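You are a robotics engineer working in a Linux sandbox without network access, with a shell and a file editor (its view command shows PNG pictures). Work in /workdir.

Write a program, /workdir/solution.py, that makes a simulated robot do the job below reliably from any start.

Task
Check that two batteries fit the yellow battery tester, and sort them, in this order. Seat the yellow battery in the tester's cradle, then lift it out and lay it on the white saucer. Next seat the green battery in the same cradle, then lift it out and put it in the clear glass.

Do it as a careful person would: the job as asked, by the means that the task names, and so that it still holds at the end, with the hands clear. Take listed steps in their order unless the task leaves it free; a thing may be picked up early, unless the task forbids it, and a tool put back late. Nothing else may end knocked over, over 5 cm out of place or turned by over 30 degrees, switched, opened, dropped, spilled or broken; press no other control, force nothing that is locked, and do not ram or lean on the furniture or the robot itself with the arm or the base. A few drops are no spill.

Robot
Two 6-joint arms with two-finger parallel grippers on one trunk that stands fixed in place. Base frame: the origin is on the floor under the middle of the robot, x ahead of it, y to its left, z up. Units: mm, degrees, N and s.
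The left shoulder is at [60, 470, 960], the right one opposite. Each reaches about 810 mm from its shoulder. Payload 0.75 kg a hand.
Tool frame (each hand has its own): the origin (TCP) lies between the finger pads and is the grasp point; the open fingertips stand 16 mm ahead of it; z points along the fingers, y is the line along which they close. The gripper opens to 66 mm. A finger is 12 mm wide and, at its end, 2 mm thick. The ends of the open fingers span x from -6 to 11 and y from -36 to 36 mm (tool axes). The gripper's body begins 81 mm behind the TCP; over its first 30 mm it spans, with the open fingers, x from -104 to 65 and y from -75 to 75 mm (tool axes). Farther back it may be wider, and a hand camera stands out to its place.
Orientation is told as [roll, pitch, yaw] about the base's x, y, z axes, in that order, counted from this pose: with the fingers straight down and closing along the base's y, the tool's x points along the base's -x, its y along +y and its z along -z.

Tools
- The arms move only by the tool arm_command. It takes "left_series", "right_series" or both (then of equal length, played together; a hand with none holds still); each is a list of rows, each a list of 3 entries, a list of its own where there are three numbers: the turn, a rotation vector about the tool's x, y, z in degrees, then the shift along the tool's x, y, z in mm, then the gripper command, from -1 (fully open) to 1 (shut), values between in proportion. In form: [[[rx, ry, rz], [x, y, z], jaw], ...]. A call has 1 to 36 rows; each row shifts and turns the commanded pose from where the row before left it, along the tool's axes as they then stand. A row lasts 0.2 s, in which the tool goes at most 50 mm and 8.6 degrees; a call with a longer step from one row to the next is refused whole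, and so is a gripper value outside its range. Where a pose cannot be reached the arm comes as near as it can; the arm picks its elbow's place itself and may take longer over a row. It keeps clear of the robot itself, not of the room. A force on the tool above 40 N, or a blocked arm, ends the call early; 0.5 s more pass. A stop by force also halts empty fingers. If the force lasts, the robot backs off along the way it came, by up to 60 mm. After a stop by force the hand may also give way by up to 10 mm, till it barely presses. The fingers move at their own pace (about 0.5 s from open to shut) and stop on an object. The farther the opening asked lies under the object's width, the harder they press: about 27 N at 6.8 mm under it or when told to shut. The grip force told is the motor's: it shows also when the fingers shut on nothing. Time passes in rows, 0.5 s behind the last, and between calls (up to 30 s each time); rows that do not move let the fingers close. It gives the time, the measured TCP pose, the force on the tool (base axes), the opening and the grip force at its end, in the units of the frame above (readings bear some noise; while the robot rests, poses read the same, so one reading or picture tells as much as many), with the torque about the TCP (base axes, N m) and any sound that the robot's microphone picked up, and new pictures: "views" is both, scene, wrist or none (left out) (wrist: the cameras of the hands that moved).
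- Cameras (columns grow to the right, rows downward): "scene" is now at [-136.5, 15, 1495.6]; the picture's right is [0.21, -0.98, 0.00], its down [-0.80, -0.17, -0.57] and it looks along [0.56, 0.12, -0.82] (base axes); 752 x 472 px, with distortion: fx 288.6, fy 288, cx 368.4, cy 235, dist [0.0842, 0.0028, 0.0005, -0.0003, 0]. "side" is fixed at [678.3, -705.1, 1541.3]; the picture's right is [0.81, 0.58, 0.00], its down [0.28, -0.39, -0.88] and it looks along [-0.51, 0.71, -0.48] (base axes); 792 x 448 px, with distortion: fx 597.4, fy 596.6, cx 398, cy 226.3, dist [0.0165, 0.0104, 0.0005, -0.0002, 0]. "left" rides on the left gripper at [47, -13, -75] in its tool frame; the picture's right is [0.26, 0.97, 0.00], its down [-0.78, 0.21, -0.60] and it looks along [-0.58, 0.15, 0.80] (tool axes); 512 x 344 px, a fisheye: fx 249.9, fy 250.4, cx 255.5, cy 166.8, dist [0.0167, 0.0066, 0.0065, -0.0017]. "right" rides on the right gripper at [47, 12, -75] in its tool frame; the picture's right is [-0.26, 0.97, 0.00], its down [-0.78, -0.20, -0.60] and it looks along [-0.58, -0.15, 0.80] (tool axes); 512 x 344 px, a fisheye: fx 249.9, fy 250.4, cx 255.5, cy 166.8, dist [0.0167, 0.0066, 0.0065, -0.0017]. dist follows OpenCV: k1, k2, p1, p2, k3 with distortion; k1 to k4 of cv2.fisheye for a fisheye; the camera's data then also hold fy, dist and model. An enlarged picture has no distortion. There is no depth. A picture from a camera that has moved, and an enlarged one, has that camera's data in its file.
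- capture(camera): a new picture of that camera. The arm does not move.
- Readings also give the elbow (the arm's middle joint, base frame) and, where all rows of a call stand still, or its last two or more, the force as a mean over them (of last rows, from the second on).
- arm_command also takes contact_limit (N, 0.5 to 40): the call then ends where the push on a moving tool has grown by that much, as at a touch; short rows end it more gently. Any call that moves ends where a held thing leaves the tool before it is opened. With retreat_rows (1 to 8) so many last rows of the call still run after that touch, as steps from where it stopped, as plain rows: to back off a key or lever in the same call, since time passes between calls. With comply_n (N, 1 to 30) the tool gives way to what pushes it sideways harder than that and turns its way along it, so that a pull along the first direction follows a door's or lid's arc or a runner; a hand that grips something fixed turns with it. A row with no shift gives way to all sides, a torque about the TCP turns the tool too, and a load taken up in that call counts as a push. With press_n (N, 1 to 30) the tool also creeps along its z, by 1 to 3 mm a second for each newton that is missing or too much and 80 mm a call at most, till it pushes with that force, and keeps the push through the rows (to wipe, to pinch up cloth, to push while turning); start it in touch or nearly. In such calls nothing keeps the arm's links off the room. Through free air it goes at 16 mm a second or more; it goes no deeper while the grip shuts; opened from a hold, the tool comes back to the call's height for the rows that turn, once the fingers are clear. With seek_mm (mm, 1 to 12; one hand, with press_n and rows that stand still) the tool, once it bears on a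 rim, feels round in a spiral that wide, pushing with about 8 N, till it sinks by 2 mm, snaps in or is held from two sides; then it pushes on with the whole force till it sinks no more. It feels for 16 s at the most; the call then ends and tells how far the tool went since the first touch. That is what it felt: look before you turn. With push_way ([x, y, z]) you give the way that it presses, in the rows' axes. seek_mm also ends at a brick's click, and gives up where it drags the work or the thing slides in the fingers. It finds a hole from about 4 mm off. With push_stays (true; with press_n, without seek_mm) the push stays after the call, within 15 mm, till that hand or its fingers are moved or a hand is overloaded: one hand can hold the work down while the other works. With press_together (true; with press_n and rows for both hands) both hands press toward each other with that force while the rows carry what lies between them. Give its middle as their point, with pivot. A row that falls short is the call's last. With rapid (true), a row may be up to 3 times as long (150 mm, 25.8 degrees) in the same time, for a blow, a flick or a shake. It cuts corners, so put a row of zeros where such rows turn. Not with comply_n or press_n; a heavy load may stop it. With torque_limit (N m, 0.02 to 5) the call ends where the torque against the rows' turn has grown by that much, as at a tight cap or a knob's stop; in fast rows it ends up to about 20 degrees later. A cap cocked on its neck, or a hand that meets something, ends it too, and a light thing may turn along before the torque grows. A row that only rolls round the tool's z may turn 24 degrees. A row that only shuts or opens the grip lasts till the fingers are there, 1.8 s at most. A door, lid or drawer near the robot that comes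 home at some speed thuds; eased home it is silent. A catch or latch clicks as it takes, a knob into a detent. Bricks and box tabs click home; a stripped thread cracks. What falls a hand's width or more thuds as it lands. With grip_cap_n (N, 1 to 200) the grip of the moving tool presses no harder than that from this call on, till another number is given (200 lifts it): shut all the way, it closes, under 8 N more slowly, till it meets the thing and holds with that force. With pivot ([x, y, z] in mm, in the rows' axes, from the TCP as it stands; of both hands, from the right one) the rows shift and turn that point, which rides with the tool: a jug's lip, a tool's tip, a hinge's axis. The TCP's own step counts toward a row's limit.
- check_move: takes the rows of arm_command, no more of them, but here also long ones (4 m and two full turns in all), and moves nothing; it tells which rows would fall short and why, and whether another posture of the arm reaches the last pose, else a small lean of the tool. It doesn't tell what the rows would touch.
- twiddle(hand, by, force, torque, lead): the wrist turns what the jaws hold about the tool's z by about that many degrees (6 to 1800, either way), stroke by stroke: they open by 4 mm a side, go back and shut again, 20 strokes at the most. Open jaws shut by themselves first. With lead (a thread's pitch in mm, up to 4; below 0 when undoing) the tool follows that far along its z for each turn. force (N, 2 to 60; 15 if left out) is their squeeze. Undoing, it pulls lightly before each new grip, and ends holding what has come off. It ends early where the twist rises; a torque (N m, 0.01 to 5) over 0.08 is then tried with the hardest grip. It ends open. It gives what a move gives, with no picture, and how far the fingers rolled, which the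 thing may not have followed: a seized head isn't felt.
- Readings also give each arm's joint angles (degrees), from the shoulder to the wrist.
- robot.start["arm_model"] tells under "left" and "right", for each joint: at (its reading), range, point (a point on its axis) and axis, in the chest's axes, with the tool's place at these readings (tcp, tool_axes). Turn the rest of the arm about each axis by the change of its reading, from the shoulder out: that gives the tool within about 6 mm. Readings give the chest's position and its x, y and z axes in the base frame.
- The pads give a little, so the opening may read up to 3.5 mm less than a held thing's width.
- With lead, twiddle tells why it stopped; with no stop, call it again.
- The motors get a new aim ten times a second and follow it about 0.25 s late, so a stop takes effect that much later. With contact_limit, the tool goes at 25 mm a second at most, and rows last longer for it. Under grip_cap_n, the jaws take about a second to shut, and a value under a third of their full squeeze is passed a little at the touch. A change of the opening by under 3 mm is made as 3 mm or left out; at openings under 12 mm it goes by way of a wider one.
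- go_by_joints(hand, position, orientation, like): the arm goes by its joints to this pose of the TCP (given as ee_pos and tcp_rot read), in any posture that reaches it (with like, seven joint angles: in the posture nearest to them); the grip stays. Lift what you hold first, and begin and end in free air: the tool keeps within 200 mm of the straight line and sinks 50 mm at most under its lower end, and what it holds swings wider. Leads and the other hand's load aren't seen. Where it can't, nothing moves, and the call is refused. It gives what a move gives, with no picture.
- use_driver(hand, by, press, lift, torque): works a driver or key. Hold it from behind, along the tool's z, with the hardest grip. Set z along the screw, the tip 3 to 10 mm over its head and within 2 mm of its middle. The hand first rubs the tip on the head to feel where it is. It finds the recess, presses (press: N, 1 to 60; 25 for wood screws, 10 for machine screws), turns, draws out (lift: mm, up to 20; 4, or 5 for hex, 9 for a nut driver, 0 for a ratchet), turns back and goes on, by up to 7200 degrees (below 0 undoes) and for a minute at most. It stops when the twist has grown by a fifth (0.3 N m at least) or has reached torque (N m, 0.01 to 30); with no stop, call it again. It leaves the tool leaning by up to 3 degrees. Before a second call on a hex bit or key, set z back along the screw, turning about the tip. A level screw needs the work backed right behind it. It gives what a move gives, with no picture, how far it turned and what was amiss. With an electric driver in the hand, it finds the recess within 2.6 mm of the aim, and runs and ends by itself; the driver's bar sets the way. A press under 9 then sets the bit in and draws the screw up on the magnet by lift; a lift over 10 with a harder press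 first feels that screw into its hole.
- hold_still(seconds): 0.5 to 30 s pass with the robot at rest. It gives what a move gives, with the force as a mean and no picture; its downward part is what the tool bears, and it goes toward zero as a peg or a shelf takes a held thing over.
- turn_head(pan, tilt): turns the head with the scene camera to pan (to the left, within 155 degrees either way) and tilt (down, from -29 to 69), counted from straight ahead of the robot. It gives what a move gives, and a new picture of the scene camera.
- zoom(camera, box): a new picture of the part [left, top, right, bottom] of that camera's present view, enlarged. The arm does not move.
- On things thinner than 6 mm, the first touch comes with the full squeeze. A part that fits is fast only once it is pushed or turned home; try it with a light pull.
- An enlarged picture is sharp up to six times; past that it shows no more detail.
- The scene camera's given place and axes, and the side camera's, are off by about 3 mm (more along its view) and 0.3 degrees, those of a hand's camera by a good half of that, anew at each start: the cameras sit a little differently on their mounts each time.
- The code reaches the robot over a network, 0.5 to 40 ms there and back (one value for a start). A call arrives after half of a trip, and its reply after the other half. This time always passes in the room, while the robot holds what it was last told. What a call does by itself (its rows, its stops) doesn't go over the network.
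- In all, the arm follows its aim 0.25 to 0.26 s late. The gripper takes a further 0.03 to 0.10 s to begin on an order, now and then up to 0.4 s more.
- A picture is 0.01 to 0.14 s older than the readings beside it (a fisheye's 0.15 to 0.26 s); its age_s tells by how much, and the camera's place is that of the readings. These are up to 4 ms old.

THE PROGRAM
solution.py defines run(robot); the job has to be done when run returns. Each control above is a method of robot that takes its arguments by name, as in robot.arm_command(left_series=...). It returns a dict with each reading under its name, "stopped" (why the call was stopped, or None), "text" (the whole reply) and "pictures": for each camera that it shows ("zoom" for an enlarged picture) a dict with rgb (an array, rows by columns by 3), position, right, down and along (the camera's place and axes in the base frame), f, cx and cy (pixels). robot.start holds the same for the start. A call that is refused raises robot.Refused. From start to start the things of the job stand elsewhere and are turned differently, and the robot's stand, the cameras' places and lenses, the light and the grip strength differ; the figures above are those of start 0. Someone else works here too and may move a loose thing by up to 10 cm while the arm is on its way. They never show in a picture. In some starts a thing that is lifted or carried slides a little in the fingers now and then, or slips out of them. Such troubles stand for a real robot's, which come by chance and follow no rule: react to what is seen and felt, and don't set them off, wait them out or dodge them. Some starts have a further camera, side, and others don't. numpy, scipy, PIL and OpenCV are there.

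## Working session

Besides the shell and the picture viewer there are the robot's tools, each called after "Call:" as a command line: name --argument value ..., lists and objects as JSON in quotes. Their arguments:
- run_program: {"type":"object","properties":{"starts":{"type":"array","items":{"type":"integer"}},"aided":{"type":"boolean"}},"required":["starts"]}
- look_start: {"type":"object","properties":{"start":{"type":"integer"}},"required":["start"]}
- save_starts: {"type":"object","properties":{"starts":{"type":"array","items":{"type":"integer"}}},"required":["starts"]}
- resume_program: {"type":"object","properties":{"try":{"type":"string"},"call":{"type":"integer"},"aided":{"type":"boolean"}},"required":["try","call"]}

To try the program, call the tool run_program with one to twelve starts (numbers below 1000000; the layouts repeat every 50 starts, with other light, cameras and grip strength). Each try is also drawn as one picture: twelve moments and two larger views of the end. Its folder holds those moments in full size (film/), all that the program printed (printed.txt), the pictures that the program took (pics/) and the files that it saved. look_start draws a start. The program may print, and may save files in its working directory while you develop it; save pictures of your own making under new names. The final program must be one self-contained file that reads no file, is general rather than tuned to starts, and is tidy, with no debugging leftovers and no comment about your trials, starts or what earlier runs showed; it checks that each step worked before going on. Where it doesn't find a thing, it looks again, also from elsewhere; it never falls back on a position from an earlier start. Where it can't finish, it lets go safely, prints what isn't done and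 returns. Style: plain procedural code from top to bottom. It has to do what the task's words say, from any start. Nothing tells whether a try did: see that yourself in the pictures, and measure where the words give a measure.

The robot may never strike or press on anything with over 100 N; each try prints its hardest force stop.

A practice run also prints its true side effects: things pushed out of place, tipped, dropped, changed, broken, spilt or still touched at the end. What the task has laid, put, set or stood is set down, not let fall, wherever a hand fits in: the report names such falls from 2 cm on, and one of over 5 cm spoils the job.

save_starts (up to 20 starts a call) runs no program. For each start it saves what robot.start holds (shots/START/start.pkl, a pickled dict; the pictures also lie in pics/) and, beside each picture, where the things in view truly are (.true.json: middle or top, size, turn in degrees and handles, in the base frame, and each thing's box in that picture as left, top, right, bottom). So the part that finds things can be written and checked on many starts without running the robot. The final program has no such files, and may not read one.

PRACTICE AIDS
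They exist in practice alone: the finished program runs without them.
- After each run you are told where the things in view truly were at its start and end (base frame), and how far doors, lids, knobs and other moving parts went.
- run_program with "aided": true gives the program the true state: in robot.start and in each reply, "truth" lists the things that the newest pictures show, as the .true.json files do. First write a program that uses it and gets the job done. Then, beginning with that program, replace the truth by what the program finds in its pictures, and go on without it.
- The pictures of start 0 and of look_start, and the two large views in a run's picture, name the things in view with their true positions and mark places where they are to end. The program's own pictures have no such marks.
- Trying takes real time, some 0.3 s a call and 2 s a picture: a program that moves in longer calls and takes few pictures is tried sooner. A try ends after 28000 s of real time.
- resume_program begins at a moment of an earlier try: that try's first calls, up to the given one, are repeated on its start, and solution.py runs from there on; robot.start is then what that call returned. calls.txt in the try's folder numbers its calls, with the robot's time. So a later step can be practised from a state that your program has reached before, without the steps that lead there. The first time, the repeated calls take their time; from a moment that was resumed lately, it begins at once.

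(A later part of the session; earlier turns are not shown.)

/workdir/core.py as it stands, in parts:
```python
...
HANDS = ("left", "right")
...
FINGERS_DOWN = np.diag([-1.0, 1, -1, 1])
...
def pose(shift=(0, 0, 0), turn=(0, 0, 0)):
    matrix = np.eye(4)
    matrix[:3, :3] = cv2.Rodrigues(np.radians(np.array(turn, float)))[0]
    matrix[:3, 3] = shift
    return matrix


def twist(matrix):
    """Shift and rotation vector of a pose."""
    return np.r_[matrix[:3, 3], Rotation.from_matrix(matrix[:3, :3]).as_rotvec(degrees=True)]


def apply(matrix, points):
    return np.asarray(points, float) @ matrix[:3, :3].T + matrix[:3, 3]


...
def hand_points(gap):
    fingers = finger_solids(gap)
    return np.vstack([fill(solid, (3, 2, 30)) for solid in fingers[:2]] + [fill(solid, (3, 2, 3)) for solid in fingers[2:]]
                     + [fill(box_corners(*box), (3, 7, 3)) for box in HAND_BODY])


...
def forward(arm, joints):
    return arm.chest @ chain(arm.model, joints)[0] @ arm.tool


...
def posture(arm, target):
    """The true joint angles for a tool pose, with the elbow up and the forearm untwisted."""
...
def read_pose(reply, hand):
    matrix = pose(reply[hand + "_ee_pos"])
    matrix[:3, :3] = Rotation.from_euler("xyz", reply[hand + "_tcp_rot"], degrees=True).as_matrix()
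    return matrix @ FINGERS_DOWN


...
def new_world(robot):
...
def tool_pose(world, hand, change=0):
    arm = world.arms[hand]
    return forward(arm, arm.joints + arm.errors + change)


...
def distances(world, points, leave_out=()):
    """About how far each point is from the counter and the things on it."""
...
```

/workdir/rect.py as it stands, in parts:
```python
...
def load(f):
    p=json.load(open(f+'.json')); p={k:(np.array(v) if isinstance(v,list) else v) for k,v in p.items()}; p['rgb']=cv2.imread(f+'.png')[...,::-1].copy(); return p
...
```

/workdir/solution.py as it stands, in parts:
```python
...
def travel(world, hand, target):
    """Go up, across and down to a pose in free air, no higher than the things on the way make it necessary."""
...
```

```bash
cd /workdir && sed -n 420,1100p core.py; echo ------; cat dev.py; echo -----; cat ov.py; cat m.py; cat mont.py; cat rect.py
```

```text
    gain = world.covariance @ slopes.T @ inv(spread)
    world.covariance -= gain @ (spread - left_over) @ gain.T
    correction = gain @ change
    for hand, arm in world.arms.items():
        arm.errors = arm.errors + correction[slot(hand)]
    for state in world.frames:
        world.frames[state] = frame_of(world, state, correction)
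    return True


def enlarge(world, camera, points):
    """An enlarged picture of these points (given in the camera's frame), at most six times."""
    lens = world.lenses[camera]
    size = np.array(lens["rgb"].shape[1::-1])
    places = np.clip(pixels(lens, points), 0, size)
    half = np.clip(np.ptp(places, axis=0) / 2 + (20 if camera in HANDS else 4), size / 12, size / 2)
    middle = np.clip((places.min(axis=0) + places.max(axis=0)) / 2, half, size - half)
    box = [int(round(edge)) for edge in (*(middle - half), *(middle + half))]
    return world.robot.zoom(camera=camera, box=box)["pictures"]["zoom"]


def look(world, camera, *names):
    """Measure these things in one picture; tells for each whether it was seen where it is expected."""
    gap = world.arms[camera].gap if camera in HANDS else 0
    views = [view_of(world, camera, name) for name in names]
    points = [apply(view, outline(name, inv(view)[:3, 3], gap)[0]) for name, view in zip(names, views)]
    picture = enlarge(world, camera, np.vstack(points))
    return [measure(world, picture, camera, name) for name in names]


# ---------------------------------------------------------------- finding things with the head camera

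def face_counter(world, aside=0):
    way = np.r_[np.mean(SEARCH_AREA, axis=1), COUNTER] - world.lenses["scene"]["position"]
    pan, tilt = np.degrees([np.arctan2(way[1], way[0]), np.arctan2(-way[2], norm(way[:2]))])
    world.lenses["scene"] = world.robot.turn_head(pan=float(pan + aside), tilt=float(tilt))["pictures"]["scene"]
    assume(world, "scene camera", np.eye(4), (3, 3, 6, 0.35, 0.35, 0.35))


def likely_places(world, picture, name):
    """The poses on the counter at which the picture looks most like the thing, best first."""
    foot, level, turns = {"tester": (TESTER_HEIGHT, TESTER_HEIGHT, range(0, 360, 5)), "glass": (0, GLASS_HEIGHT, [0]),
                          "saucer": (0, SAUCER_HEIGHTS[-1], [0])}.get(name, (BATTERY_RADIUS, BATTERY_RADIUS, range(0, 180, 10)))
    room = view_of(world, "scene", "room")
    colour = likeness(picture["rgb"], name)
    colour[hidden_pixels(world, picture, "scene", name)] = 0
    if name == "yellow battery":
        middle, half = np.array(TESTER_PARTS[0][:2])
        body = pixels(picture, apply(view_of(world, "scene", "tester"), box_corners(middle - half - 1, middle + half + 1)))
        cv2.fillConvexPoly(colour, cv2.convexHull(body.astype(np.int32)), 0)
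    x, y = np.meshgrid(np.arange(*SEARCH_AREA[0]), np.arange(*SEARCH_AREA[1]), indexing="ij")
    plane = np.c_[x.ravel(), y.ravel(), np.full(x.size, COUNTER + level)]
    from_above = sample(colour, pixels(picture, apply(room, plane)), 0).reshape(x.shape)
    scores = []
    for turn in turns:
        points, normals = (apply(pose(turn=(0, 0, turn)), part) for part in outline(name, np.array([1.0, 1, 2000])))
        radius = int(abs(points[:, :2]).max()) + 8
        kernel = np.zeros((2 * radius + 1, 2 * radius + 1), np.float32)
        for offset, weight in ((-1.8, 1), (2 if name == "tester" else 4, -1)):
            cells = np.round(points + offset * normals).astype(int) + radius
            np.add.at(kernel, (cells[:, 0], cells[:, 1]), weight / len(points))
        scores.append(cv2.filter2D(from_above, -1, kernel, borderType=cv2.BORDER_CONSTANT))
    best, best_turn = np.max(scores, axis=0), np.argmax(scores, axis=0)
    places = []
    while len(places) < 3 and best.max() > 0.2:
        cell = np.unravel_index(best.argmax(), best.shape)
        places.append(pose((x[cell], y[cell], COUNTER + foot), (0, 0, turns[best_turn[cell]])))
        best[np.hypot(x - x[cell], y - y[cell]) < 15] = 0
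    return places


def search(world, name):
    """Look for the thing on the whole counter."""
    (near, far), (right, left) = SEARCH_AREA
    area = box_corners((near, right, COUNTER), (far, left, COUNTER + GLASS_HEIGHT))
    picture = enlarge(world, "scene", apply(view_of(world, "scene", "room"), area))
    for place in likely_places(world, picture, name):
        turn_doubt = 0.01 if name in ("glass", "saucer") else 8
        assume(world, name, place, (8, 8, 0.2, 0.05, 0.05, turn_doubt))
        if look(world, "scene", name)[0]:
            return True
    world.frames.pop(name, None)
    return False


def locate(world, name):
    """Make sure where the thing is now; if it is not seen, clear the view and look again from other angles."""
    if name in world.frames and look(world, "scene", name)[0] or search(world, name):
        return
    for aside in (0, 15, -15):
        stand_back(world, "left", 2 * aside)
        face_counter(world, aside)
        if "tester" in world.frames and name != "tester":
            look(world, "scene", "tester")
        if search(world, name):
            return
    raise RuntimeError(f"the {name} is not to be seen")


# ---------------------------------------------------------------- room for the hand

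def distances(world, points, leave_out=()):
    """About how far each point is from the counter and the things on it."""
    nearest = points[:, 2] - COUNTER
    for name in {"tester", "saucer", "glass", *BATTERIES} & set(world.frames) - set(world.holder) - set(leave_out):
        local = apply(inv(world.frames[name]), points)
        radius = norm(local[:, :2], axis=1)
        if name == "tester":
            apart = np.min([np.c_[abs(local - middle)[:, :2] - half[:2], local[:, 2] - middle[2] - half[2]].max(axis=1)
                            for middle, half, *_ in TESTER_PARTS], axis=0)
        elif name == "saucer":
            apart = np.maximum(radius - SAUCER_RADII[-1], local[:, 2] - np.interp(radius, SAUCER_RADII, SAUCER_HEIGHTS))
        elif name == "glass":
            apart = np.maximum(radius - GLASS_RIM - GLASS_WALL, local[:, 2] - GLASS_HEIGHT)
        else:
            apart = np.maximum(abs(local[:, 0]) - BATTERY_HALF, norm(local[:, 1:], axis=1) - BATTERY_RADIUS)
        nearest = np.minimum(nearest, apart)
    return nearest


def awkwardness(world, hand, target, points, rise, leave_out):
    """A cost for a pose and the way up from it: too little room, reaching far over the counter, or out of reach."""
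    arm = world.arms[hand]
    if max(norm(apply(raised(target, height), arm.wrist) - arm.shoulder) for height in (0, rise)) > WRIST_REACH:
        return np.inf
    placed = apply(target, points)
    wanted = np.clip((FINGER[0][0] - points[:, 2]) / 4, 0, 20)
    lack = max(0, (wanted - distances(world, placed, leave_out)).max())
    crowding = max(0, 130 - norm(placed[:, :2] - arm.shoulder[:2], axis=1).min())
    overreach = max(0, placed[:, 0].max() - world.frames["tester"][0, 3] - 170)
    return 2 * lack + 0.3 * lack ** 2 + crowding + 0.5 * overreach


def choose(world, hand, options, gap, rise, leave_out):
    """The cheapest of the options (cost, tool pose) that the arm can take, as (cost, tool pose)."""
    arm, points = world.arms[hand], hand_points(gap)
    rated = sorted(((cost + awkwardness(world, hand, target, points, rise, leave_out), target) for cost, target in options),
                   key=lambda option: option[0])
    best = np.inf, None
    for cost, target in rated:
        if cost >= best[0]:
            break
        joints = posture(arm, raised(target, rise))
        cost += 0.02 * abs(joints[5] - arm.joints[5])
        if abs(joints[5]) < 165 and 15 < joints[4] < 120 and abs(joints[3]) < 100 and cost < best[0]:
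            best = cost, target
    return best


# ---------------------------------------------------------------- moving

def play(world, hand, aims, gap=None):
    """Send the motors through these joint aims and wait for the arm to rest."""
    arm = world.arms[hand]
    arm.asked_gap = arm.asked_gap if gap is None else gap
    jaw = float(np.clip(1 - arm.asked_gap / 33, -1, 1))
    steps = [arm.aim]
    for aim in aims:
        step = twist(inv(forward(arm, steps[-1])) @ forward(arm, aim))
        steps += list(np.linspace(steps[-1], aim, 2 + int(max(norm(step[:3]) / 40, norm(step[3:]) / 7.5)))[1:])
    steps += [steps[-1]] * 3
    for first in range(0, len(steps) - 1, 36):
        part = steps[first:first + 37]
        moves = [twist(inv(forward(arm, before)) @ forward(arm, after)) for before, after in zip(part, part[1:])]
        reply = world.robot.arm_command(**{hand + "_series": [[move[3:].tolist(), move[:3].tolist(), jaw] for move in moves]})
        joints = inverse(arm, read_pose(reply, hand), np.array(reply[hand + "_joint angles"])[JOINTS])
        doubt(world, hand, 0.025 * np.sqrt(abs(joints - arm.joints)))
        arm.aim, arm.joints, arm.gap = part[-1], joints, reply[hand + "_finger_gap"]
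        trouble = reply["stopped"] or ("out of reach" if "out of reach" in reply["text"] else None)
        if trouble:
            arm.aim = joints + (arm.rising + arm.falling) / 2
        for name in [name for name in world.holder if world.holder[name] == hand and arm.gap < 7]:
            del world.holder[name], world.frames[name]
            trouble = f"the {name} slipped out of the fingers"
        if trouble:
            raise RuntimeError(trouble)


def follow(world, hand, path):
    """Move through these true joint angles, aiming each motor past them by the lag that its friction makes."""
    arm = world.arms[hand]
    before, reached, lag, aims = arm.joints, arm.joints, arm.aim - arm.joints, []
    run = np.zeros(6)
    for joints in path:
        step = joints - arm.errors - reached
        step[ELBOW] = max(step[ELBOW], LEAST_ELBOW - reached[ELBOW])
        step[abs(step) < 0.05] = 0
        lag = np.where(step > 0, np.maximum(lag, arm.rising - 0.1), np.where(step < 0, np.minimum(lag, arm.falling + 0.1), lag))
        run = np.where(run * step < 0, step, run + step)
        reached = reached + step
        aims.append(reached + lag)
    play(world, hand, aims)
    lag, run = arm.aim - arm.joints, run + arm.joints - reached
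    rose, fell = run > 0.15, run < -0.15
    arm.rising = np.where(rose, 0.3 * arm.rising + 0.7 * lag, arm.rising)
    arm.falling = np.where(fell, 0.3 * arm.falling + 0.7 * lag, arm.falling)
    band = np.clip(arm.rising - arm.falling, FRICTION, 3 * FRICTION)
    arm.rising, arm.falling = np.where(fell, arm.falling + band, arm.rising), np.where(rose, arm.rising - band, arm.falling)


def miss_of(world, hand, target):
    return apply(target, GRIP_POINT) - apply(tool_pose(world, hand), GRIP_POINT)


def go_straight(world, hand, target, tolerance=4.0, pace=5.0):
    """Go to a nearby pose in a straight line and correct until the fingertips are within the tolerance of it."""
    arm = world.arms[hand]
    for _ in range(8):
        here, path = tool_pose(world, hand), [arm.joints + arm.errors]
        way = twist(inv(here) @ target)
        count = 1 + int(max(norm(way[:3]) / pace, norm(way[3:]) / 3))
        for share in np.arange(1, count + 1) / count:
            path.append(inverse(arm, here @ pose(share * way[:3], share * way[3:]), path[-1]))
        follow(world, hand, path[1:])
        if norm(miss_of(world, hand, target)) < tolerance:
            break


def rise(world, hand, height):
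    go_straight(world, hand, raised(tool_pose(world, hand), height), tolerance=8)


def travel(world, hand, target):
    """Go up, across and down to a pose in free air, no higher than the things on the way make it necessary."""
    arm, here = world.arms[hand], tool_pose(world, hand)
    points = np.vstack([hand_points(arm.gap)] + [apply(world.frames[name], battery_points())
                                                 for name in world.holder if world.holder[name] == hand])
    heights = [apply(end, GRIP_POINT)[2] for end in (here, target)]
    wanted = min([22] + [distances(world, apply(end, points)).min() - 2 for end in (here, target)])
    best = -np.inf, None, None
    for level in max(heights) + np.arange(0, 141, 20):
        first = inverse(arm, raised(here, level - heights[0]), arm.joints)
        last = posture(arm, raised(target, level - heights[1]))
        count = 2 + int(max(norm(target[:2, 3] - here[:2, 3]) / 16, abs(last - first).max() / 5))
        path = []
        for share in np.interp(np.arange(count + 3), (0, 2, count, count + 2), (0, 1, count - 1, count)) / count:
            joints = first + share * (last - first)
            between = forward(arm, joints)
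            path.append(inverse(arm, raised(between, level - apply(between, GRIP_POINT)[2]), joints))
        room = min(distances(world, apply(forward(arm, joints), points)).min() for joints in path)
        if room > best[0]:
            best = room, level, path
        if room >= max(wanted, 15):
            break
    _, level, path = best
    if level - heights[0] > 5:
        go_straight(world, hand, raised(here, level - heights[0]), tolerance=10, pace=14)
    follow(world, hand, path)
    go_straight(world, hand, target, pace=14)


def stand_back(world, hand, aside=0):
    """Take the hand up and to its own side, clear of the things and of the head camera's view."""
    arm = world.arms[hand]
    inward = 25 + aside if hand == "left" else 10
    heading = -np.sign(arm.shoulder[1]) * inward
    target = pose(arm.shoulder, (0, 0, heading)) @ pose((280, 0, 170)) @ FINGERS_DOWN
    if norm(miss_of(world, hand, target)) > 80 or aside:
        travel(world, hand, target)


# ---------------------------------------------------------------- taking a battery

def grasp_options(battery, tip_drop, wanted_pitch):
    """Tool poses that hold the battery across its axis with the lowest fingertip so far under its middle."""
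    axis = battery[:3, 0]
    heading = np.degrees(np.arctan2(axis[1], axis[0]))
    tips = np.vstack([solid[:4] for solid in finger_solids(2 * BATTERY_RADIUS, FINGER[:2])])
    options = []
    for flip, pitch, roll in product((0, 180), range(-40, 41, 5), (0, -7, 7, -15, 15, -25, 25)):
        along = pose(turn=(0, 0, heading + flip))
        target = along @ pose(turn=(roll, 0, 0)) @ pose(turn=(0, pitch, 0)) @ FINGERS_DOWN
        # A leaning hand that is to lower the battery end first takes it near the other end.
        off_middle = np.sign(pitch) * 12 * np.sign(axis @ along[:3, 0]) if wanted_pitch else 0
        turned = apply(target, tips)
        lowest = np.r_[turned.mean(axis=0)[:2], turned[:, 2].min()]
        sideways = along[:3, 1] * tip_drop * np.tan(np.radians(roll))
        target[:3, 3] = battery[:3, 3] + off_middle * axis + sideways - (0, 0, tip_drop) - lowest
        options.append((0.6 * abs(abs(pitch) - wanted_pitch) + 1.2 * abs(roll), target))
    return options


def in_cradle(world, name):
    local = inv(world.frames["tester"]) @ world.frames[name]
    return np.all(abs(local[:3, 3] - (0, 0, BATTERY_RADIUS)) < (4.5, 5, 2)) and abs(local[1, 0]) > np.cos(np.radians(9))


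def measure_held(world, hand, name, *others):
    """See how the battery sits in the fingers, and the other things with it."""
    doubt(world, name, (1, 0.1, 0.3, 0, 1, 0.3))
    seen = look(world, hand, name, *others)
    if not seen[0]:
        doubt(world, name, (5, 0.3, 2, 0, 12, 1))
        seen[0] = look(world, hand, name)[0]
    return seen


def pick(world, hand, name, wanted_pitch=0):
    arm = world.arms[hand]
    seated = in_cradle(world, name)
    tip_drop = BATTERY_RADIUS - (RAIL_HEIGHT - 0.5 if seated else 1.5)
    _, target = choose(world, hand, grasp_options(world.frames[name], tip_drop, wanted_pitch), APPROACH_GAP, 40, [name])
    if target is None:
        raise RuntimeError(f"the {name} is out of reach")
    grasp = inv(world.frames[name]) @ target
    play(world, hand, [], APPROACH_GAP)
    travel(world, hand, raised(target, 40))
    for height, tolerance in ((16, 1.5), (0, 0.9)):
        names = ("fingers", "tester", name) if seated else ("fingers", name)
        if not look(world, hand, *names)[-1] and not seated:
            raise RuntimeError(f"the {name} is no longer where it was seen")
        go_straight(world, hand, raised(world.frames[name] @ grasp, height), tolerance, pace=4)
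    if not look(world, hand, *names)[-1] and not seated:
        raise RuntimeError(f"the {name} is not between the fingers")
    if norm(miss_of(world, hand, world.frames[name] @ grasp)) > 1.2:
        go_straight(world, hand, world.frames[name] @ grasp, 0.9)
    play(world, hand, [arm.aim] * 2, 0)
    if not 9 < arm.gap < 17:
        raise RuntimeError(f"the fingers did not close on the {name}")
    held = inv(tool_pose(world, hand)) @ world.frames[name]
    axis = unit(held[:3, 0] * (1, 0, 1))
    held[:3, :3], held[1, 3] = np.c_[axis, (0, 1, 0), np.cross(axis, (0, 1, 0))], 0
    world.holder[name] = hand
    assume(world, name, held, (1, 0.3, 0.7, 0.01, 2, 1))
    rise(world, hand, 35)
    measure_held(world, hand, name)


# ---------------------------------------------------------------- putting a battery down

def let_go(world, hand, name, gap=RELEASE_GAP):
    """Open the fingers a little, and expect the battery to lie level under them."""
    lying = tool_pose(world, hand) @ world.frames[name]
    del world.holder[name]
    heading = np.degrees(np.arctan2(lying[1, 0], lying[0, 0]))
    assume(world, name, pose(lying[:3, 3], (0, 0, heading)), (2, 2, 2, 0.01, 3, 3))
    play(world, hand, [world.arms[hand].aim] * 3, gap)


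def cradle_pose(world, name, flip, roll, height):
    """The tool's pose that holds the battery along the cradle, its underside so high over the floor."""
    held = world.frames[name]
    upright = 0 if held[2, 2] < 0 else 180
    lying = pose((0, 0, BATTERY_RADIUS + height), (0, 0, flip)) @ pose(turn=(upright + roll, 0, 0))
    return world.frames["tester"] @ lying @ inv(held)


def seat(world, hand, name):
    ways = list(product((90, -90), (0, -7, 7, -14, 14)))
    options = [(1.5 * abs(roll), cradle_pose(world, name, flip, roll, 3)) for flip, roll in ways]
    _, target = choose(world, hand, options, RELEASE_GAP, 30, [])
    if target is None:
        raise RuntimeError("the cradle is out of reach")
    flip, roll = next(way for way, option in zip(ways, options) if option[1] is target)
    travel(world, hand, raised(target, 30))
    if not measure_held(world, hand, name, "tester")[1]:
        raise RuntimeError("the tester is no longer where it was seen")
    go_straight(world, hand, cradle_pose(world, name, flip, roll, 12), 1.0, pace=4)
    measure_held(world, hand, name, "tester")
    tips = apply(inv(world.frames["tester"]) @ cradle_pose(world, name, flip, roll, 0), hand_points(RELEASE_GAP))
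    target = cradle_pose(world, name, flip, roll, max(0.5, RAIL_HEIGHT + 0.5 - tips[:, 2].min()))
    go_straight(world, hand, target, 0.9, pace=2)
    look(world, hand, "tester")
    if norm(miss_of(world, hand, target)) > 2.5:
        raise RuntimeError(f"the {name} does not go down into the cradle")
    let_go(world, hand, name, 22)
    rise(world, hand, 35)
    look(world, hand, "tester", name)
    look(world, "scene", "tester", name)
    local = inv(world.frames["tester"]) @ world.frames[name]
    if not in_cradle(world, name):
        assume(world, name, world.frames["tester"] @ pose((0, 0, 6.9), (0, 0, 90)), (1, 1, .2, .01, .1, 2))


def laying_options(world, hand, name, spot, spread):
    """Tool poses that lay the held battery on a level place at the spot, or up to the spread short of it."""
    held = world.frames[name]
    outward = unit((spot - world.arms[hand].shoulder) * (1, 1, 0))
    lowest = np.vstack([apply(held, battery_points()), *finger_solids(RELEASE_GAP + 2, FINGER[:2])])
    options = []
    for heading, lean, short in product(range(0, 360, 10), range(0, 56, 5), (0, spread / 2, spread)):
        target = pose(turn=lean * np.cross(outward, (0, 0, 1))) @ pose(turn=(0, 0, heading)) @ FINGERS_DOWN
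        middle = (target @ held)[:3, 3]
        drop = middle[2] - apply(target, lowest)[:, 2].min() + 1
        target[:3, 3] = spot - short * outward + (0, 0, drop) - middle
        options.append((2 * (drop - BATTERY_RADIUS) + 0.3 * lean + 0.02 * short ** 2, target))
    return options


def lay_on_saucer(world, hand, name):
    well = apply(world.frames["saucer"], (0, 0, SAUCER_HEIGHTS[0]))
    _, target = choose(world, hand, laying_options(world, hand, name, well, 22), RELEASE_GAP, 35, [])
    if target is None:
        raise RuntimeError("the saucer is out of reach")
    placing = inv(world.frames["saucer"]) @ target
    travel(world, hand, raised(target, 35))
    if not measure_held(world, hand, name, "saucer")[1]:
        raise RuntimeError("the saucer is no longer where it was seen")
    go_straight(world, hand, raised(world.frames["saucer"] @ placing, 8), 2.5, pace=4)
    go_straight(world, hand, world.frames["saucer"] @ placing, 1.3, pace=2)
    let_go(world, hand, name, RELEASE_GAP + 2)
    rise(world, hand, 35)


def glass_options(world, name):
    """Tool poses that hold the battery as low in the glass as the fingers go without touching it."""
    held = world.frames[name]
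    battery = apply(held, battery_points())
    points = np.vstack([battery, hand_points(RELEASE_GAP)])
    inside = GLASS_RIM - GLASS_WALL / 2 - 2.5
    radii = (0, GLASS_FLOOR_RADIUS - 2.5, inside, inside + 1, inside + 16, inside + 30)
    floors = (GLASS_FLOOR + 1, GLASS_FLOOR + 1, GLASS_HEIGHT, GLASS_HEIGHT + 3, GLASS_HEIGHT + 10, 0)
    options = []
    for pitch in range(-35, 36, 5):
        trials = []
        for offset in range(-20, 21):
            target = pose(turn=(0, pitch, 0)) @ FINGERS_DOWN
            target[:3, 3] = (offset, 0, 0) - apply(target, GRIP_POINT)
            placed = apply(target, points)
            target = raised(target, (np.interp(norm(placed[:, :2], axis=1), radii, floors) - placed[:, 2]).max())
            heights = apply(target, battery)[:, 2]
            trials.append((heights.min() + heights.mean() - 2 * GLASS_FLOOR + 0.1 * abs(pitch), target))
        cost, target = min(trials, key=lambda trial: trial[0])
        options += [(cost, world.frames["glass"] @ pose(turn=(0, 0, heading)) @ target) for heading in range(0, 360, 15)]
    return options


def put_in_glass(world, hand, name):
    _, target = choose(world, hand, glass_options(world, name), RELEASE_GAP, 85, ["glass"])
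    if target is None:
        raise RuntimeError("the glass is out of reach")
    placing = inv(world.frames["glass"]) @ target
    depth = GLASS_HEIGHT - apply(placing @ world.frames[name], battery_points())[:, 2].min()
    travel(world, hand, raised(target, depth + 20))
    for height, tolerance in ((depth + 4, 1.5), (15, 1.2), (0, 1.2)):
        if not measure_held(world, hand, name, "glass")[1]:
            raise RuntimeError("the glass is no longer where it was seen")
        go_straight(world, hand, raised(world.frames["glass"] @ placing, height), tolerance, pace=3)
    look(world, hand, "glass")
    look(world, "scene", "glass")
    let_go(world, hand, name)
    rise(world, hand, 60)
    look(world, hand, "glass")
    look(world, "scene", "glass")


def run(robot):
    world = new_world(robot)
    face_counter(world)
    for name in ("tester", "saucer", "glass", *BATTERIES):
        locate(world, name)
    stand_back(world, "right")
    look(world, "left", "fingers")
    for heading, height in ((-45, 150), (-100, 120)):
        travel(world, "left", world.frames["tester"] @ pose((30, -20, height), (0, 0, heading)) @ FINGERS_DOWN)
        look(world, "left", "fingers", "tester")
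    for name in BATTERIES:
        locate(world, name)
        pick(world, "left", name)
        seat(world, "left", name)
        pick(world, "left", name, 35 if name == "green battery" else 0)
        (put_in_glass if name == "green battery" else lay_on_saucer)(world, "left", name)
    stand_back(world, "left")
------

# ---- dev harness
import pickle, copy, traceback
np.set_printoptions(precision=1, suppress=True, linewidth=200)
_L=[]; _last={}
def _wrap(fn):
    f=globals()[fn]
    def g(world,*a,**k):
        print('>>',fn,[x for x in a if isinstance(x,(str,int,float))],'call',_last.get('n'))
        if fn=='let_go':
            b=tool_pose(world,a[0])@world.frames[a[1]]; print('   RELEASE mid',b[:3,3],'low %.1f'%apply(b,battery_points())[:,2].min(),'axis',np.round(b[:3,0]*100),'toolz',np.round(tool_pose(world,a[0])[:3,2]*100))
        return f(world,*a,**k)
    globals()[fn]=g
for _f in ('pick','seat','lay_on_saucer','put_in_glass','locate','search','stand_back','let_go','travel'): _wrap(_f)
_fit=fit_outline
def fit_outline(picture,colour,expected,spread,name,gap):
    o=_fit(picture,colour,expected,spread,name,gap); _last['fit']=(o,expected,spread,gap); return o
_measure=measure
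def measure(world,picture,camera,name,*a,**k):
    snap=copy.deepcopy({k:v for k,v in vars(world).items() if k not in('robot','lenses','empty')})
    ok=_measure(world,picture,camera,name,*a,**k); o,e,sp,gap=_last['fit']
    print(f'  M{len(_L)} {camera} {name} {"ok" if ok else "FAIL"} share {o[2]:.2f} chi {o[0]@inv(sp)@o[0]:.0f} d',o[0],'at',world.frames[name][:3,3] if name in world.frames else '', 'err',world.arms[camera].errors if camera in HANDS else '')
    _L.append(dict(picture=picture,camera=camera,name=name,ok=ok,expected=e,spread=sp,gap=gap,view=e@pose(o[0][:3],o[0][3:]),world=snap,lenses=dict(world.lenses)))
    return ok
_gs=go_straight
def go_straight(world,hand,target,*a,**k):
    _last['miss']=[];_last['target']=target
    o=_gs(world,hand,target,*a,**k); print('  go',apply(target,GRIP_POINT),*_last['miss']); _last['target']=None; return o
_follow=follow
def follow(world,hand,path):
    _follow(world,hand,path)
    if _last.get('target') is not None:_last['miss'].append(miss_of(world,hand,_last['target']))
_play=play
def play(world,hand,aims,gap=None):
    _play(world,hand,aims,gap)
    if gap is not None: print('  gap',gap,'->',world.arms[hand].gap,'F',_last['r'][hand+'_finger_force'])
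_choose=choose
def choose(world,hand,*a,**k):
    o=_choose(world,hand,*a,**k); print('  choose',hand,'%.1f'%o[0],None if o[1] is None else (np.round(o[1][:3,2]*100),posture(world.arms[hand],o[1]))); return o
class _R:
    def __init__(s,r): s._r=r; s.start=r.start; s.Refused=r.Refused; _last['n']=0
    def __getattr__(s,n):
        def f(**k):
            r=getattr(s._r,n)(**k); _last['n']+=1
            if n=='arm_command':
                _last['r']=r
                x=[l for l in r['text'].split('\n') if not l.startswith(('left_','right_','clock','chest','head'))]
                if x or r['stopped']: print('  !! call',_last['n'],r['clock'],r['stopped'],x,r['left_ee_pos'],r['left_finger_gap'],r['left_wrist_force'])
            return r
        return f
_run=run
def run(robot):
    import io,contextlib
    buf=io.StringIO()
    try:
        with contextlib.redirect_stdout(buf):
            try: _run(_R(robot))
            except Exception: print(traceback.format_exc())
    finally:
        pickle.dump(_L,open('log.pkl','wb')); open('log.txt','w').write(buf.getvalue())
        print('\n'.join(l[:160] for l in buf.getvalue().split('\n') if not l.startswith((' ','>>')))[-600:])
-----
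import sys,pickle
from core import *
from mont import mont
L=pickle.load(open(sys.argv[1]+'/log.pkl','rb'));ims=[]
for i in sys.argv[3:]:
    e=L[int(i)];im=e['picture']['rgb'].copy()
    for v,c in((e['view'],(0,0,255) if e['ok'] else (255,0,0)),):
        U=drawn_outline(e['picture'],v,e['name'],e['gap'])[1]
        for u in U[::2]:cv2.circle(im,tuple(np.round(u).astype(int)),1,c,-1)
    if im.shape[1]>512:
        x=int(np.clip(U[:,0].mean()-256,0,im.shape[1]-512));im=im[:,x:x+512].copy()
    cv2.putText(im,i,(5,20),0,.7,(255,255,255),2);ims.append(im)
mont(ims,int(sys.argv[2]),'v/a.png')
import sys,cv2
from mont import mont
out,cols,sc=sys.argv[1],int(sys.argv[2]),float(sys.argv[3])
mont([cv2.resize(cv2.imread(f)[...,::-1],None,fx=sc,fy=sc,interpolation=cv2.INTER_AREA if sc<1 else cv2.INTER_CUBIC) for f in sys.argv[4:]],cols,out)
import pickle, numpy as np, cv2, sys
def mont(ims, cols, path):
    h=max(i.shape[0] for i in ims); w=max(i.shape[1] for i in ims)
    rows=(len(ims)+cols-1)//cols
    M=np.zeros((rows*h,cols*w,3),np.uint8)
    for k,i in enumerate(ims):
        if i.ndim==2: i=np.dstack([i]*3)
        M[k//cols*h:k//cols*h+i.shape[0],k%cols*w:k%cols*w+i.shape[1]]=i
    cv2.imwrite(path,M[...,::-1])
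if __name__=='__main__':
    S=[pickle.load(open(f'shots/{s}/start.pkl','rb')) for s in range(38)]
    mont([s['pictures']['scene']['rgb'] for s in S[:6]],2,'v/scene_a.png')
    mont([s['pictures']['left']['rgb'] for s in S[:12]],3,'v/left_a.png')
    mont([s['pictures']['side']['rgb'] for s in S[:6]],2,'v/side_a.png')
    for s in S: print({k:(p['rgb'].shape,p['f'],p['model']) for k,p in s['pictures'].items()}, np.round(s['pictures']['side']['position']))
from lib0 import *
from mont import mont
import json
def load(f):
    p=json.load(open(f+'.json')); p={k:(np.array(v) if isinstance(v,list) else v) for k,v in p.items()}; p['rgb']=cv2.imread(f+'.png')[...,::-1].copy(); return p
def ortho(pic,c,half,res):
    a=np.arange(-half,half,res); X,Y=np.meshgrid(-a,-a,indexing='ij')
    uv=project(pic,np.c_[X.ravel(),Y.ravel(),0*X.ravel()]+c).astype(np.float32).reshape(len(a),len(a),2)
    return cv2.remap(pic['rgb'],uv,None,cv2.INTER_LINEAR)
if __name__=='__main__':
    ims=[]
    for f in('001_zoom','008_zoom'):
        im=ortho(load('runs/003_start0/pics/'+f),[392,150,898],70,.2)
        for k in range(0,700,50):
            for l in range(0,700,50): cv2.circle(im,(k,l),1,(255,0,0),-1)
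        ims.append(im)
    mont(ims,2,'v/a.png')
```

Call:
run_program --starts '[0]'

```text
start 0: the program ran to its end; ended at 6 s after 13 calls; force stops 0; side effects: none; picture: runs/006_start0/film.png
truly, at the start (base frame, mm): rechargeable battery middle [232.0, -56.0, 887.0], turned -42.0 degrees; battery tester cradle top [352.0, 150.0, 898.0], turned 0.0 degrees; saucer middle [412.0, -39.0, 889.0], turned 69.0 degrees; rechargeable battery middle [272.0, 142.0, 887.0], turned -64.0 degrees; water glass middle [331.0, 260.0, 926.0], turned -58.0 degrees; battery test button middle [392.0, 150.0, 900.0], slid to -0.0 (shut 0.0, open 2.0); battery tester middle [390.0, 150.0, 893.0], turned -90.0 degrees; encoder enter key middle [404.0, 443.0, 917.0], slid to -0.0 (shut 0.0, open 2.0); encoder nine key middle [427.0, 443.0, 917.0], slid to -0.0 (shut 0.0, open 2.0); encoder six key middle [450.0, 443.0, 917.0], slid to -0.0 (shut 0.0, open 2.0); encoder zero key middle [404.0, 468.0, 917.0], slid to -0.0 (shut 0.0, open 2.0); returned key card middle [278.0, 460.0, 880.0], turned -98.0 degrees; encoder eight key middle [427.0, 468.0, 917.0], slid to -0.0 (shut 0.0, open 2.0); encoder three key middle [473.0, 443.0, 917.0], slid to -0.0 (shut 0.0, open 2.0); encoder five key middle [450.0, 468.0, 917.0], slid to -0.0 (shut 0.0, open 2.0); encoder clear key middle [404.0, 493.0, 917.0], slid to -0.0 (shut 0.0, open 2.0)
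truly, at the end (base frame, mm): rechargeable battery middle [232.0, -56.0, 887.0], turned -42.0 degrees; battery tester cradle top [352.0, 150.0, 898.0], turned 0.0 degrees; saucer middle [412.0, -39.0, 889.0], turned 69.0 degrees; rechargeable battery middle [272.0, 142.0, 887.0], turned -64.0 degrees; water glass middle [331.0, 260.0, 926.0], turned -58.0 degrees; battery test button middle [392.0, 150.0, 900.0], slid to -0.0 (shut 0.0, open 2.0); battery tester middle [390.0, 150.0, 893.0], turned -90.0 degrees; encoder enter key middle [404.0, 443.0, 917.0], slid to -0.0 (shut 0.0, open 2.0); encoder nine key middle [427.0, 443.0, 917.0], slid to -0.0 (shut 0.0, open 2.0); encoder six key middle [450.0, 443.0, 917.0], slid to -0.0 (shut 0.0, open 2.0); encoder zero key middle [404.0, 468.0, 917.0], slid to -0.0 (shut 0.0, open 2.0); returned key card middle [278.0, 460.0, 880.0], turned -98.0 degrees; encoder eight key middle [427.0, 468.0, 917.0], slid to -0.0 (shut 0.0, open 2.0); encoder three key middle [473.0, 443.0, 917.0], slid to -0.0 (shut 0.0, open 2.0); encoder five key middle [450.0, 468.0, 917.0], slid to -0.0 (shut 0.0, open 2.0); encoder clear key middle [404.0, 493.0, 917.0], slid to -0.0 (shut 0.0, open 2.0)
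truly, parts that move: battery test button slides from 0 (shut) to 2 (open) mm: -0 at the start, -0 to -0 on the way, -0 at the end; encoder enter key slides from 0 (shut) to 2 (open) mm: -0 at the start, -0 to -0 on the way, -0 at the end; encoder nine key slides from 0 (shut) to 2 (open) mm: -0 at the start, -0 to -0 on the way, -0 at the end; encoder six key slides from 0 (shut) to 2 (open) mm: -0 at the start, -0 to -0 on the way, -0 at the end; encoder zero key slides from 0 (shut) to 2 (open) mm: -0 at the start, -0 to -0 on the way, -0 at the end; encoder eight key slides from 0 (shut) to 2 (open) mm: -0 at the start, -0 to -0 on the way, -0 at the end; encoder three key slides from 0 (shut) to 2 (open) mm: -0 at the start, -0 to -0 on the way, -0 at the end; encoder five key slides from 0 (shut) to 2 (open) mm: -0 at the start, -0 to -0 on the way, -0 at the end
Traceback (most recent call last):
Refused: row 9 steps farther than a row can; nothing moved
```

```bash
cd /workdir && cat runs/006_start0/log.txt; cat runs/006_start0/calls.txt | cut -c1-200; ls runs/006_start0/pics
```

```text
>> locate ['tester'] call 1
>> search ['tester'] call 1
  M0 scene tester ok share 0.78 chi 2 d [-5.8 -0.7  4.5 -0.  -0.5 -0.1] at [354.9 146.8 898. ] err 
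>> locate ['saucer'] call 3
>> search ['saucer'] call 3
  M1 scene saucer ok share 1.00 chi 1 d [ 4.4 -1.  -3.7 -0.1 -0.4 -0. ] at [411.9 -42.7 880. ] err 
>> locate ['glass'] call 5
>> search ['glass'] call 5
  M2 scene glass ok share 0.82 chi 0 d [ 2.1  1.1 -1.6  0.1 -0.3  0. ] at [333.6 257.4 880. ] err 
>> locate ['yellow battery'] call 7
>> search ['yellow battery'] call 7
  M3 scene yellow battery ok share 0.83 chi 0 d [-0.2  1.1  1.3  0.   0.1 -2.4] at [233.1 -59.9 886.9] err 
>> locate ['green battery'] call 9
>> search ['green battery'] call 9
  M4 scene green battery ok share 0.85 chi 1 d [ 0.7  3.2  3.7 -0.  -0.4 -3.6] at [273.4 138.7 886.9] err 
>> stand_back ['right'] call 11
  M5 left fingers ok share 0.86 chi 2 d [ 1.3 -1.9 -0.9  0.   0.   0.2] at  err [0. 0. 0. 0. 0. 0.]
>> travel ['left'] call 12
Traceback (most recent call last):
  File "solution.py", line 939, in run
    try: _run(_R(robot))
         ~~~~^^^^^^^^^^^
  File "solution.py", line 874, in run
    travel(world, "left", world.frames["tester"] @ pose((30, -20, height), (0, 0, heading)) @ FINGERS_DOWN)
    ~~~~~~^^^^^^^^^^^^^^^^^^^^^^^^^^^^^^^^^^^^^^^^^^^^^^^^^^^^^^^^^^^^^^^^^^^^^^^^^^^^^^^^^^^^^^^^^^^^^^^^^
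  File "solution.py", line 894, in g
    return f(world,*a,**k)
  File "solution.py", line 666, in travel
    go_straight(world, hand, raised(here, level - heights[0]), tolerance=10, pace=14)
    ~~~~~~~~~~~^^^^^^^^^^^^^^^^^^^^^^^^^^^^^^^^^^^^^^^^^^^^^^^^^^^^^^^^^^^^^^^^^^^^^^
  File "solution.py", line 910, in go_straight
    o=_gs(world,hand,target,*a,**k); print('  go',apply(target,GRIP_POINT),*_last['miss']); _last['target']=None; return o
  File "solution.py", line 633, in go_straight
    follow(world, hand, path[1:])
    ~~~~~~^^^^^^^^^^^^^^^^^^^^^^^
  File "solution.py", line 913, in follow
    _follow(world,hand,path)
    ~~~~~~~^^^^^^^^^^^^^^^^^
  File "solution.py", line 611, in follow
    play(world, hand, aims)
    ~~~~^^^^^^^^^^^^^^^^^^^
  File "solution.py", line 917, in play
    _play(world,hand,aims,gap)
    ~~~~~^^^^^^^^^^^^^^^^^^^^^
  File "solution.py", line 584, in play
    reply = world.robot.arm_command(**{hand + "_series": [[move[3:].tolist(), move[:3].tolist(), jaw] for move in moves]})
  File "solution.py", line 926, in f
    r=getattr(s._r,n)(**k); _last['n']+=1
Refused: row 9 steps farther than a row can; nothing moved

1 1.1 s turn_head
2 1.1 s zoom
3 2.7 s zoom
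4 2.9 s zoom
5 2.9 s zoom
6 3.0 s zoom
7 3.1 s zoom
8 3.2 s zoom
9 3.6 s zoom
10 3.6 s zoom
11 4.0 s zoom
12 4.1 s zoom
000_left.json
000_left.png
000_right.json
000_right.png
000_scene.json
000_scene.png
000_side.json
000_side.png
001_scene.json
001_scene.png
002_zoom.json
002_zoom.png
003_zoom.json
003_zoom.png
004_zoom.json
004_zoom.png
005_zoom.json
005_zoom.png
006_zoom.json
006_zoom.png
007_zoom.json
007_zoom.png
008_zoom.json
008_zoom.png
009_zoom.json
009_zoom.png
010_zoom.json
010_zoom.png
011_zoom.json
011_zoom.png
012_zoom.json
012_zoom.png
```

```bash
cd /workdir && cat > t1.py <<'EOF'
import pickle,time
from core import *
np.set_printoptions(precision=2,suppress=True,linewidth=200)
S=pickle.load(open('shots/0/start.pkl','rb'))
class R: start=S
w=new_world(R)
print(S['arm_model']['left'])
for h in HANDS:
    a=w.arms[h]
    print(h,a.joints,S[h+'_joint angles'],a.shoulder,a.wrist)
    print(forward(a,a.joints)); print(read_pose(S,h))
    print(posture(a,read_pose(S,h)))
a=w.arms['left']
for hd in (-45,-100,0,90):
    T=pose((382,130,1048),(0,0,hd))@FINGERS_DOWN
    q=posture(a,T);print(hd,q,twist(inv(T)@forward(a,q)))
EOF
python t1.py
```

```text
{'at': [49.24, 4.26, 0.0, 65.52, -0.03, 110.89, 49.2], 'range': [[-175.0, 175.0], [-104.0, 70.0], [0.0, 0.0], [2.0, 178.0], [-175.0, 175.0], [-105.0, 126.0], [-175.0, 175.0]], 'point': [[60.0, 470.0, -48.0], [60.0, 470.0, 0.0], [60.0, 470.0, 0.0], [113.3, 408.2, 294.8], [235.8, 266.0, 363.9], [297.1, 194.9, 398.5], [296.4, 195.9, 293.7]], 'axis': [[0.0, 0.0, -1.0], [0.7574, 0.6529, 0.0], [0.0, 0.0, 0.0], [0.7574, 0.6529, 0.0], [-0.6127, 0.7107, -0.3457], [0.7573, 0.6531, 0.0005], [0.0071, -0.0091, 0.9999]], 'slides': [False, False, False, False, False, False, False], 'tcp': [295.8, 196.8, 198.7], 'tool_axes': [[-1.0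, -0.0003, 0.0063], [-0.0003, 1.0, 0.0091], [-0.0063, 0.0091, -0.9999]]}
left [ 49.19   4.23  65.54   0.02 110.91  49.14] [49.2, 4.3, 0.0, 65.5, 0.0, 110.9, 49.2] [ 60.1 469.9 960. ] [  -0.04   -0.08 -199.81]
[[  -1.      0.     -0.01  295.9 ]
 [  -0.      1.      0.01  197.  ]
 [   0.01    0.01   -1.   1158.8 ]
 [   0.      0.      0.      1.  ]]
[[  -1.      0.     -0.01  295.9 ]
 [   0.      1.      0.01  197.  ]
 [   0.01    0.01   -1.   1158.8 ]
 [   0.      0.      0.      1.  ]]
[ 49.19   4.22  65.55   0.02 110.91  49.14]
right [  0.04 -19.32  91.01   0.1  108.86   0.23] [0.0, -19.3, 0.0, 91.0, 0.1, 108.9, 0.1] [  60.1 -470.1  960. ] [  -0.05    0.04 -199.71]
[[  -1.      0.     -0.01  300.  ]
 [   0.      1.      0.   -469.6 ]
 [   0.01    0.     -1.   1157.4 ]
 [   0.      0.      0.      1.  ]]
[[  -1.      0.     -0.01  300.  ]
 [   0.      1.      0.   -469.6 ]
 [   0.01    0.     -1.   1157.4 ]
 [   0.      0.      0.      1.  ]]
[  0.04 -19.32  91.01   0.1  108.86   0.23]
-45 [46.57 22.56 61.02  0.01 96.48  1.52] [ 0.  0.  0.  0. -0.  0.]
-100 [ 46.57  22.55  61.04  -0.03  96.45 -53.48] [ 0. -0.  0. -0. -0. -0.]
0 [46.56 22.56 61.02  0.04 96.46 46.52] [ 0.  0.  0.  0. -0.  0.]
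90 [ 46.55  22.53  61.06   0.04  96.38 136.51] [-0.  0.  0.  0.  0. -0.]
```

```bash
cd /workdir && cat > lg.py <<'EOF'
import pickle,time,sys
from core import *
import core
np.set_printoptions(precision=2,suppress=True,linewidth=200)
def W(run,i):
    L=pickle.load(open(run+'/log.pkl','rb')); e=L[i]
    w=SimpleNamespace(**e['world']); w.lenses=e['lenses']; w.robot=None
    return w,e
EOF
cat > t2.py <<'EOF'
from lg import *
w,e=W('runs/006_start0',5)
a=w.arms['left']
here=tool_pose(w,'left');print(here)
P=hand_points(66);print(P.shape,P.min(0),P.max(0))
print(distances(w,apply(here,P)).min())
print(w.frames['tester'])
EOF
python t2.py
```

```text
[[  -1.      0.     -0.01  295.9 ]
 [  -0.      1.      0.01  197.  ]
 [   0.01    0.01   -1.   1158.8 ]
 [   0.      0.      0.      1.  ]]
(720, 3) [-108.  -78. -200.] [66. 78. 16.]
170.4948467652299
[[  1.     0.    -0.   354.33]
 [ -0.     1.     0.   146.92]
 [  0.    -0.     1.   898.  ]
 [  0.     0.     0.     1.  ]]
```

```bash
cd /workdir && cat > t2.py <<'EOF'
from lg import *
w,e=W('runs/006_start0',5)
a=w.arms['left']
T=w.frames["tester"] @ pose((30, -20, 150), (0, 0, -45)) @ FINGERS_DOWN
print(T)
d=core.distances
def dd(*a,**k):
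    o=d(*a,**k);print('%.0f'%o.min(),end=' ');return o
core.distances=dd
core.go_straight=lambda *a,**k:print(a[2])
core.follow=lambda *a,**k:print(np.array(a[2]))
travel(w,'left',T)
EOF
python t2.py; sed -n 660,668p solution.py
```

```text
[[  -0.71    0.71    0.    384.27]
 [   0.71    0.71   -0.    126.86]
 [  -0.      0.     -1.   1048.01]
 [   0.      0.      0.      1.  ]]
170 80 170 169 168 165 162 160 158 156 154 152 151 150 136 122 109 96 84 72 58 45 33 24 23 19 15 13 17 22 29 25 24 24 27 31 35 35 38 43 50 59 69 82 93 105 122 140 157 166 108 1 4 204 17 65 -10 -28 135 -99 -282 -300 -379 -384 -391 -396 -406 -414 -418 -422 -426 -430 -434 -504 -441 -431 137 118 116 102 89 77 66 56 45 34 23 13 5 -1 -5 -8 -8 -7 -2 3 7 5 -2 -7 -9 -11 190 189 187 185 182 179 177 175 173 171 170 161 147 132 119 106 94 79 65 52 41 32 25 20 16 15 16 20 25 32 40 49 52 55 58 61 69 76 85 99 114 132 150 162 172 173 174 190 213 91 101 122 73 -33 -21 -96 -256 -350 -356 -361 -371 -380 -387 -392 -396 -399 -476 -391 -248 64 162 147 132 117 104 91 80 65 52 40 30 23 18 15 13 10 2 -5 -10 -13 -14 -12 -9 -10 -6 -3 210 209 207 204 202 199 197 195 193 191 190 178 163 149 135 122 109 94 80 68 57 49 42 38 35 35 37 41 47 55 65 69 70 73 77 84 91 103 117 132 150 167 174 181 186 188 117 37 219 83 196 -306 148 -29 -328 -350 -360 -365 -369 -380 -387 -392 -396 -399 -401 -476 -392 161 116 174 158 143 129 116 104 89 75 63 53 44 37 33 29 19 10 4 0 -1 -0 3 5 4 8 11 15 230 229 227 224 222 219 216 214 212 211 210 195 180 165 152 139 124 109 95 84 74 66 60 56 55 56 59 64 71 81 89 87 89 93 99 108 119 133 141 149 164 164 172 182 205 223 87 197 84 105 -225 -28 -113 -308 -333 -346 -351 -358 -338 -341 -345 -348 -384 -465 -458 -341 82 -135 188 172 157 143 130 117 102 89 77 68 60 54 50 41 32 25 21 19 19 22 22 23 27 30 33 250 249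 247 229 228 239 236 234 232 231 229 213 198 183 169 157 141 126 113 101 92 84 79 76 75 77 80 86 94 105 108 108 110 115 123 133 145 154 162 176 181 190 192 108 212 238 46 246 60 132 -12 -313 -332 -345 -357 -334 -337 -344 -346 -349 -352 -354 -355 -462 -447 31 -165 -42 194 178 164 151 138 123 109 97 87 80 74 70 59 50 44 40 38 39 43 42 44 48 51 55 70 71 72 73 74 69 67 68 69 70 71 73 74 75 76 [[  -1.      0.     -0.01  295.9 ]
 [  -0.      1.      0.01  197.  ]
 [   0.01    0.01   -1.   1258.8 ]
 [   0.      0.      0.      1.  ]]
[[ 49.18  22.95 100.53  -0.02 615.72  49.14]
 [ 49.08  22.6  101.04  -0.02 615.85  47.15]
 [ 48.97  22.22 101.59  -0.02 615.96  45.16]
 [ 48.76  21.4  102.77  -0.02 616.16  41.19]
 [ 48.55  20.5  104.08  -0.02 616.32  37.22]
 [ 48.33  19.52 105.5   -0.01 616.44  33.25]
 [ 48.12  18.45 107.04  -0.01 616.53  29.28]
 [ 47.91  17.31 108.68  -0.01 616.6   25.31]
 [ 47.7   16.09 110.42  -0.01 616.64  21.33]
 [ 47.48  14.79 112.25  -0.01 616.67  17.36]
 [ 47.27  13.41 114.17  -0.   616.7   13.39]
 [ 47.06  11.96 116.16  -0.   616.72   9.42]
 [ 46.84  10.42 118.23  -0.   616.75   5.44]
 [ 46.74   9.63 119.28   0.   616.77   3.46]
 [ 46.63   8.81 120.36   0.   616.79   1.47]]
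[[  -0.71    0.71    0.    384.27]
 [   0.71    0.71   -0.    126.86]
 [  -0.      0.     -1.   1048.01]
 [   0.      0.      0.      1.  ]]
        if room > best[0]:
            best = room, level, path
        if room >= max(wanted, 15):
            break
    _, level, path = best
    if level - heights[0] > 5:
        go_straight(world, hand, raised(here, level - heights[0]), tolerance=10, pace=14)
    follow(world, hand, path)
    go_straight(world, hand, target, pace=14)
```

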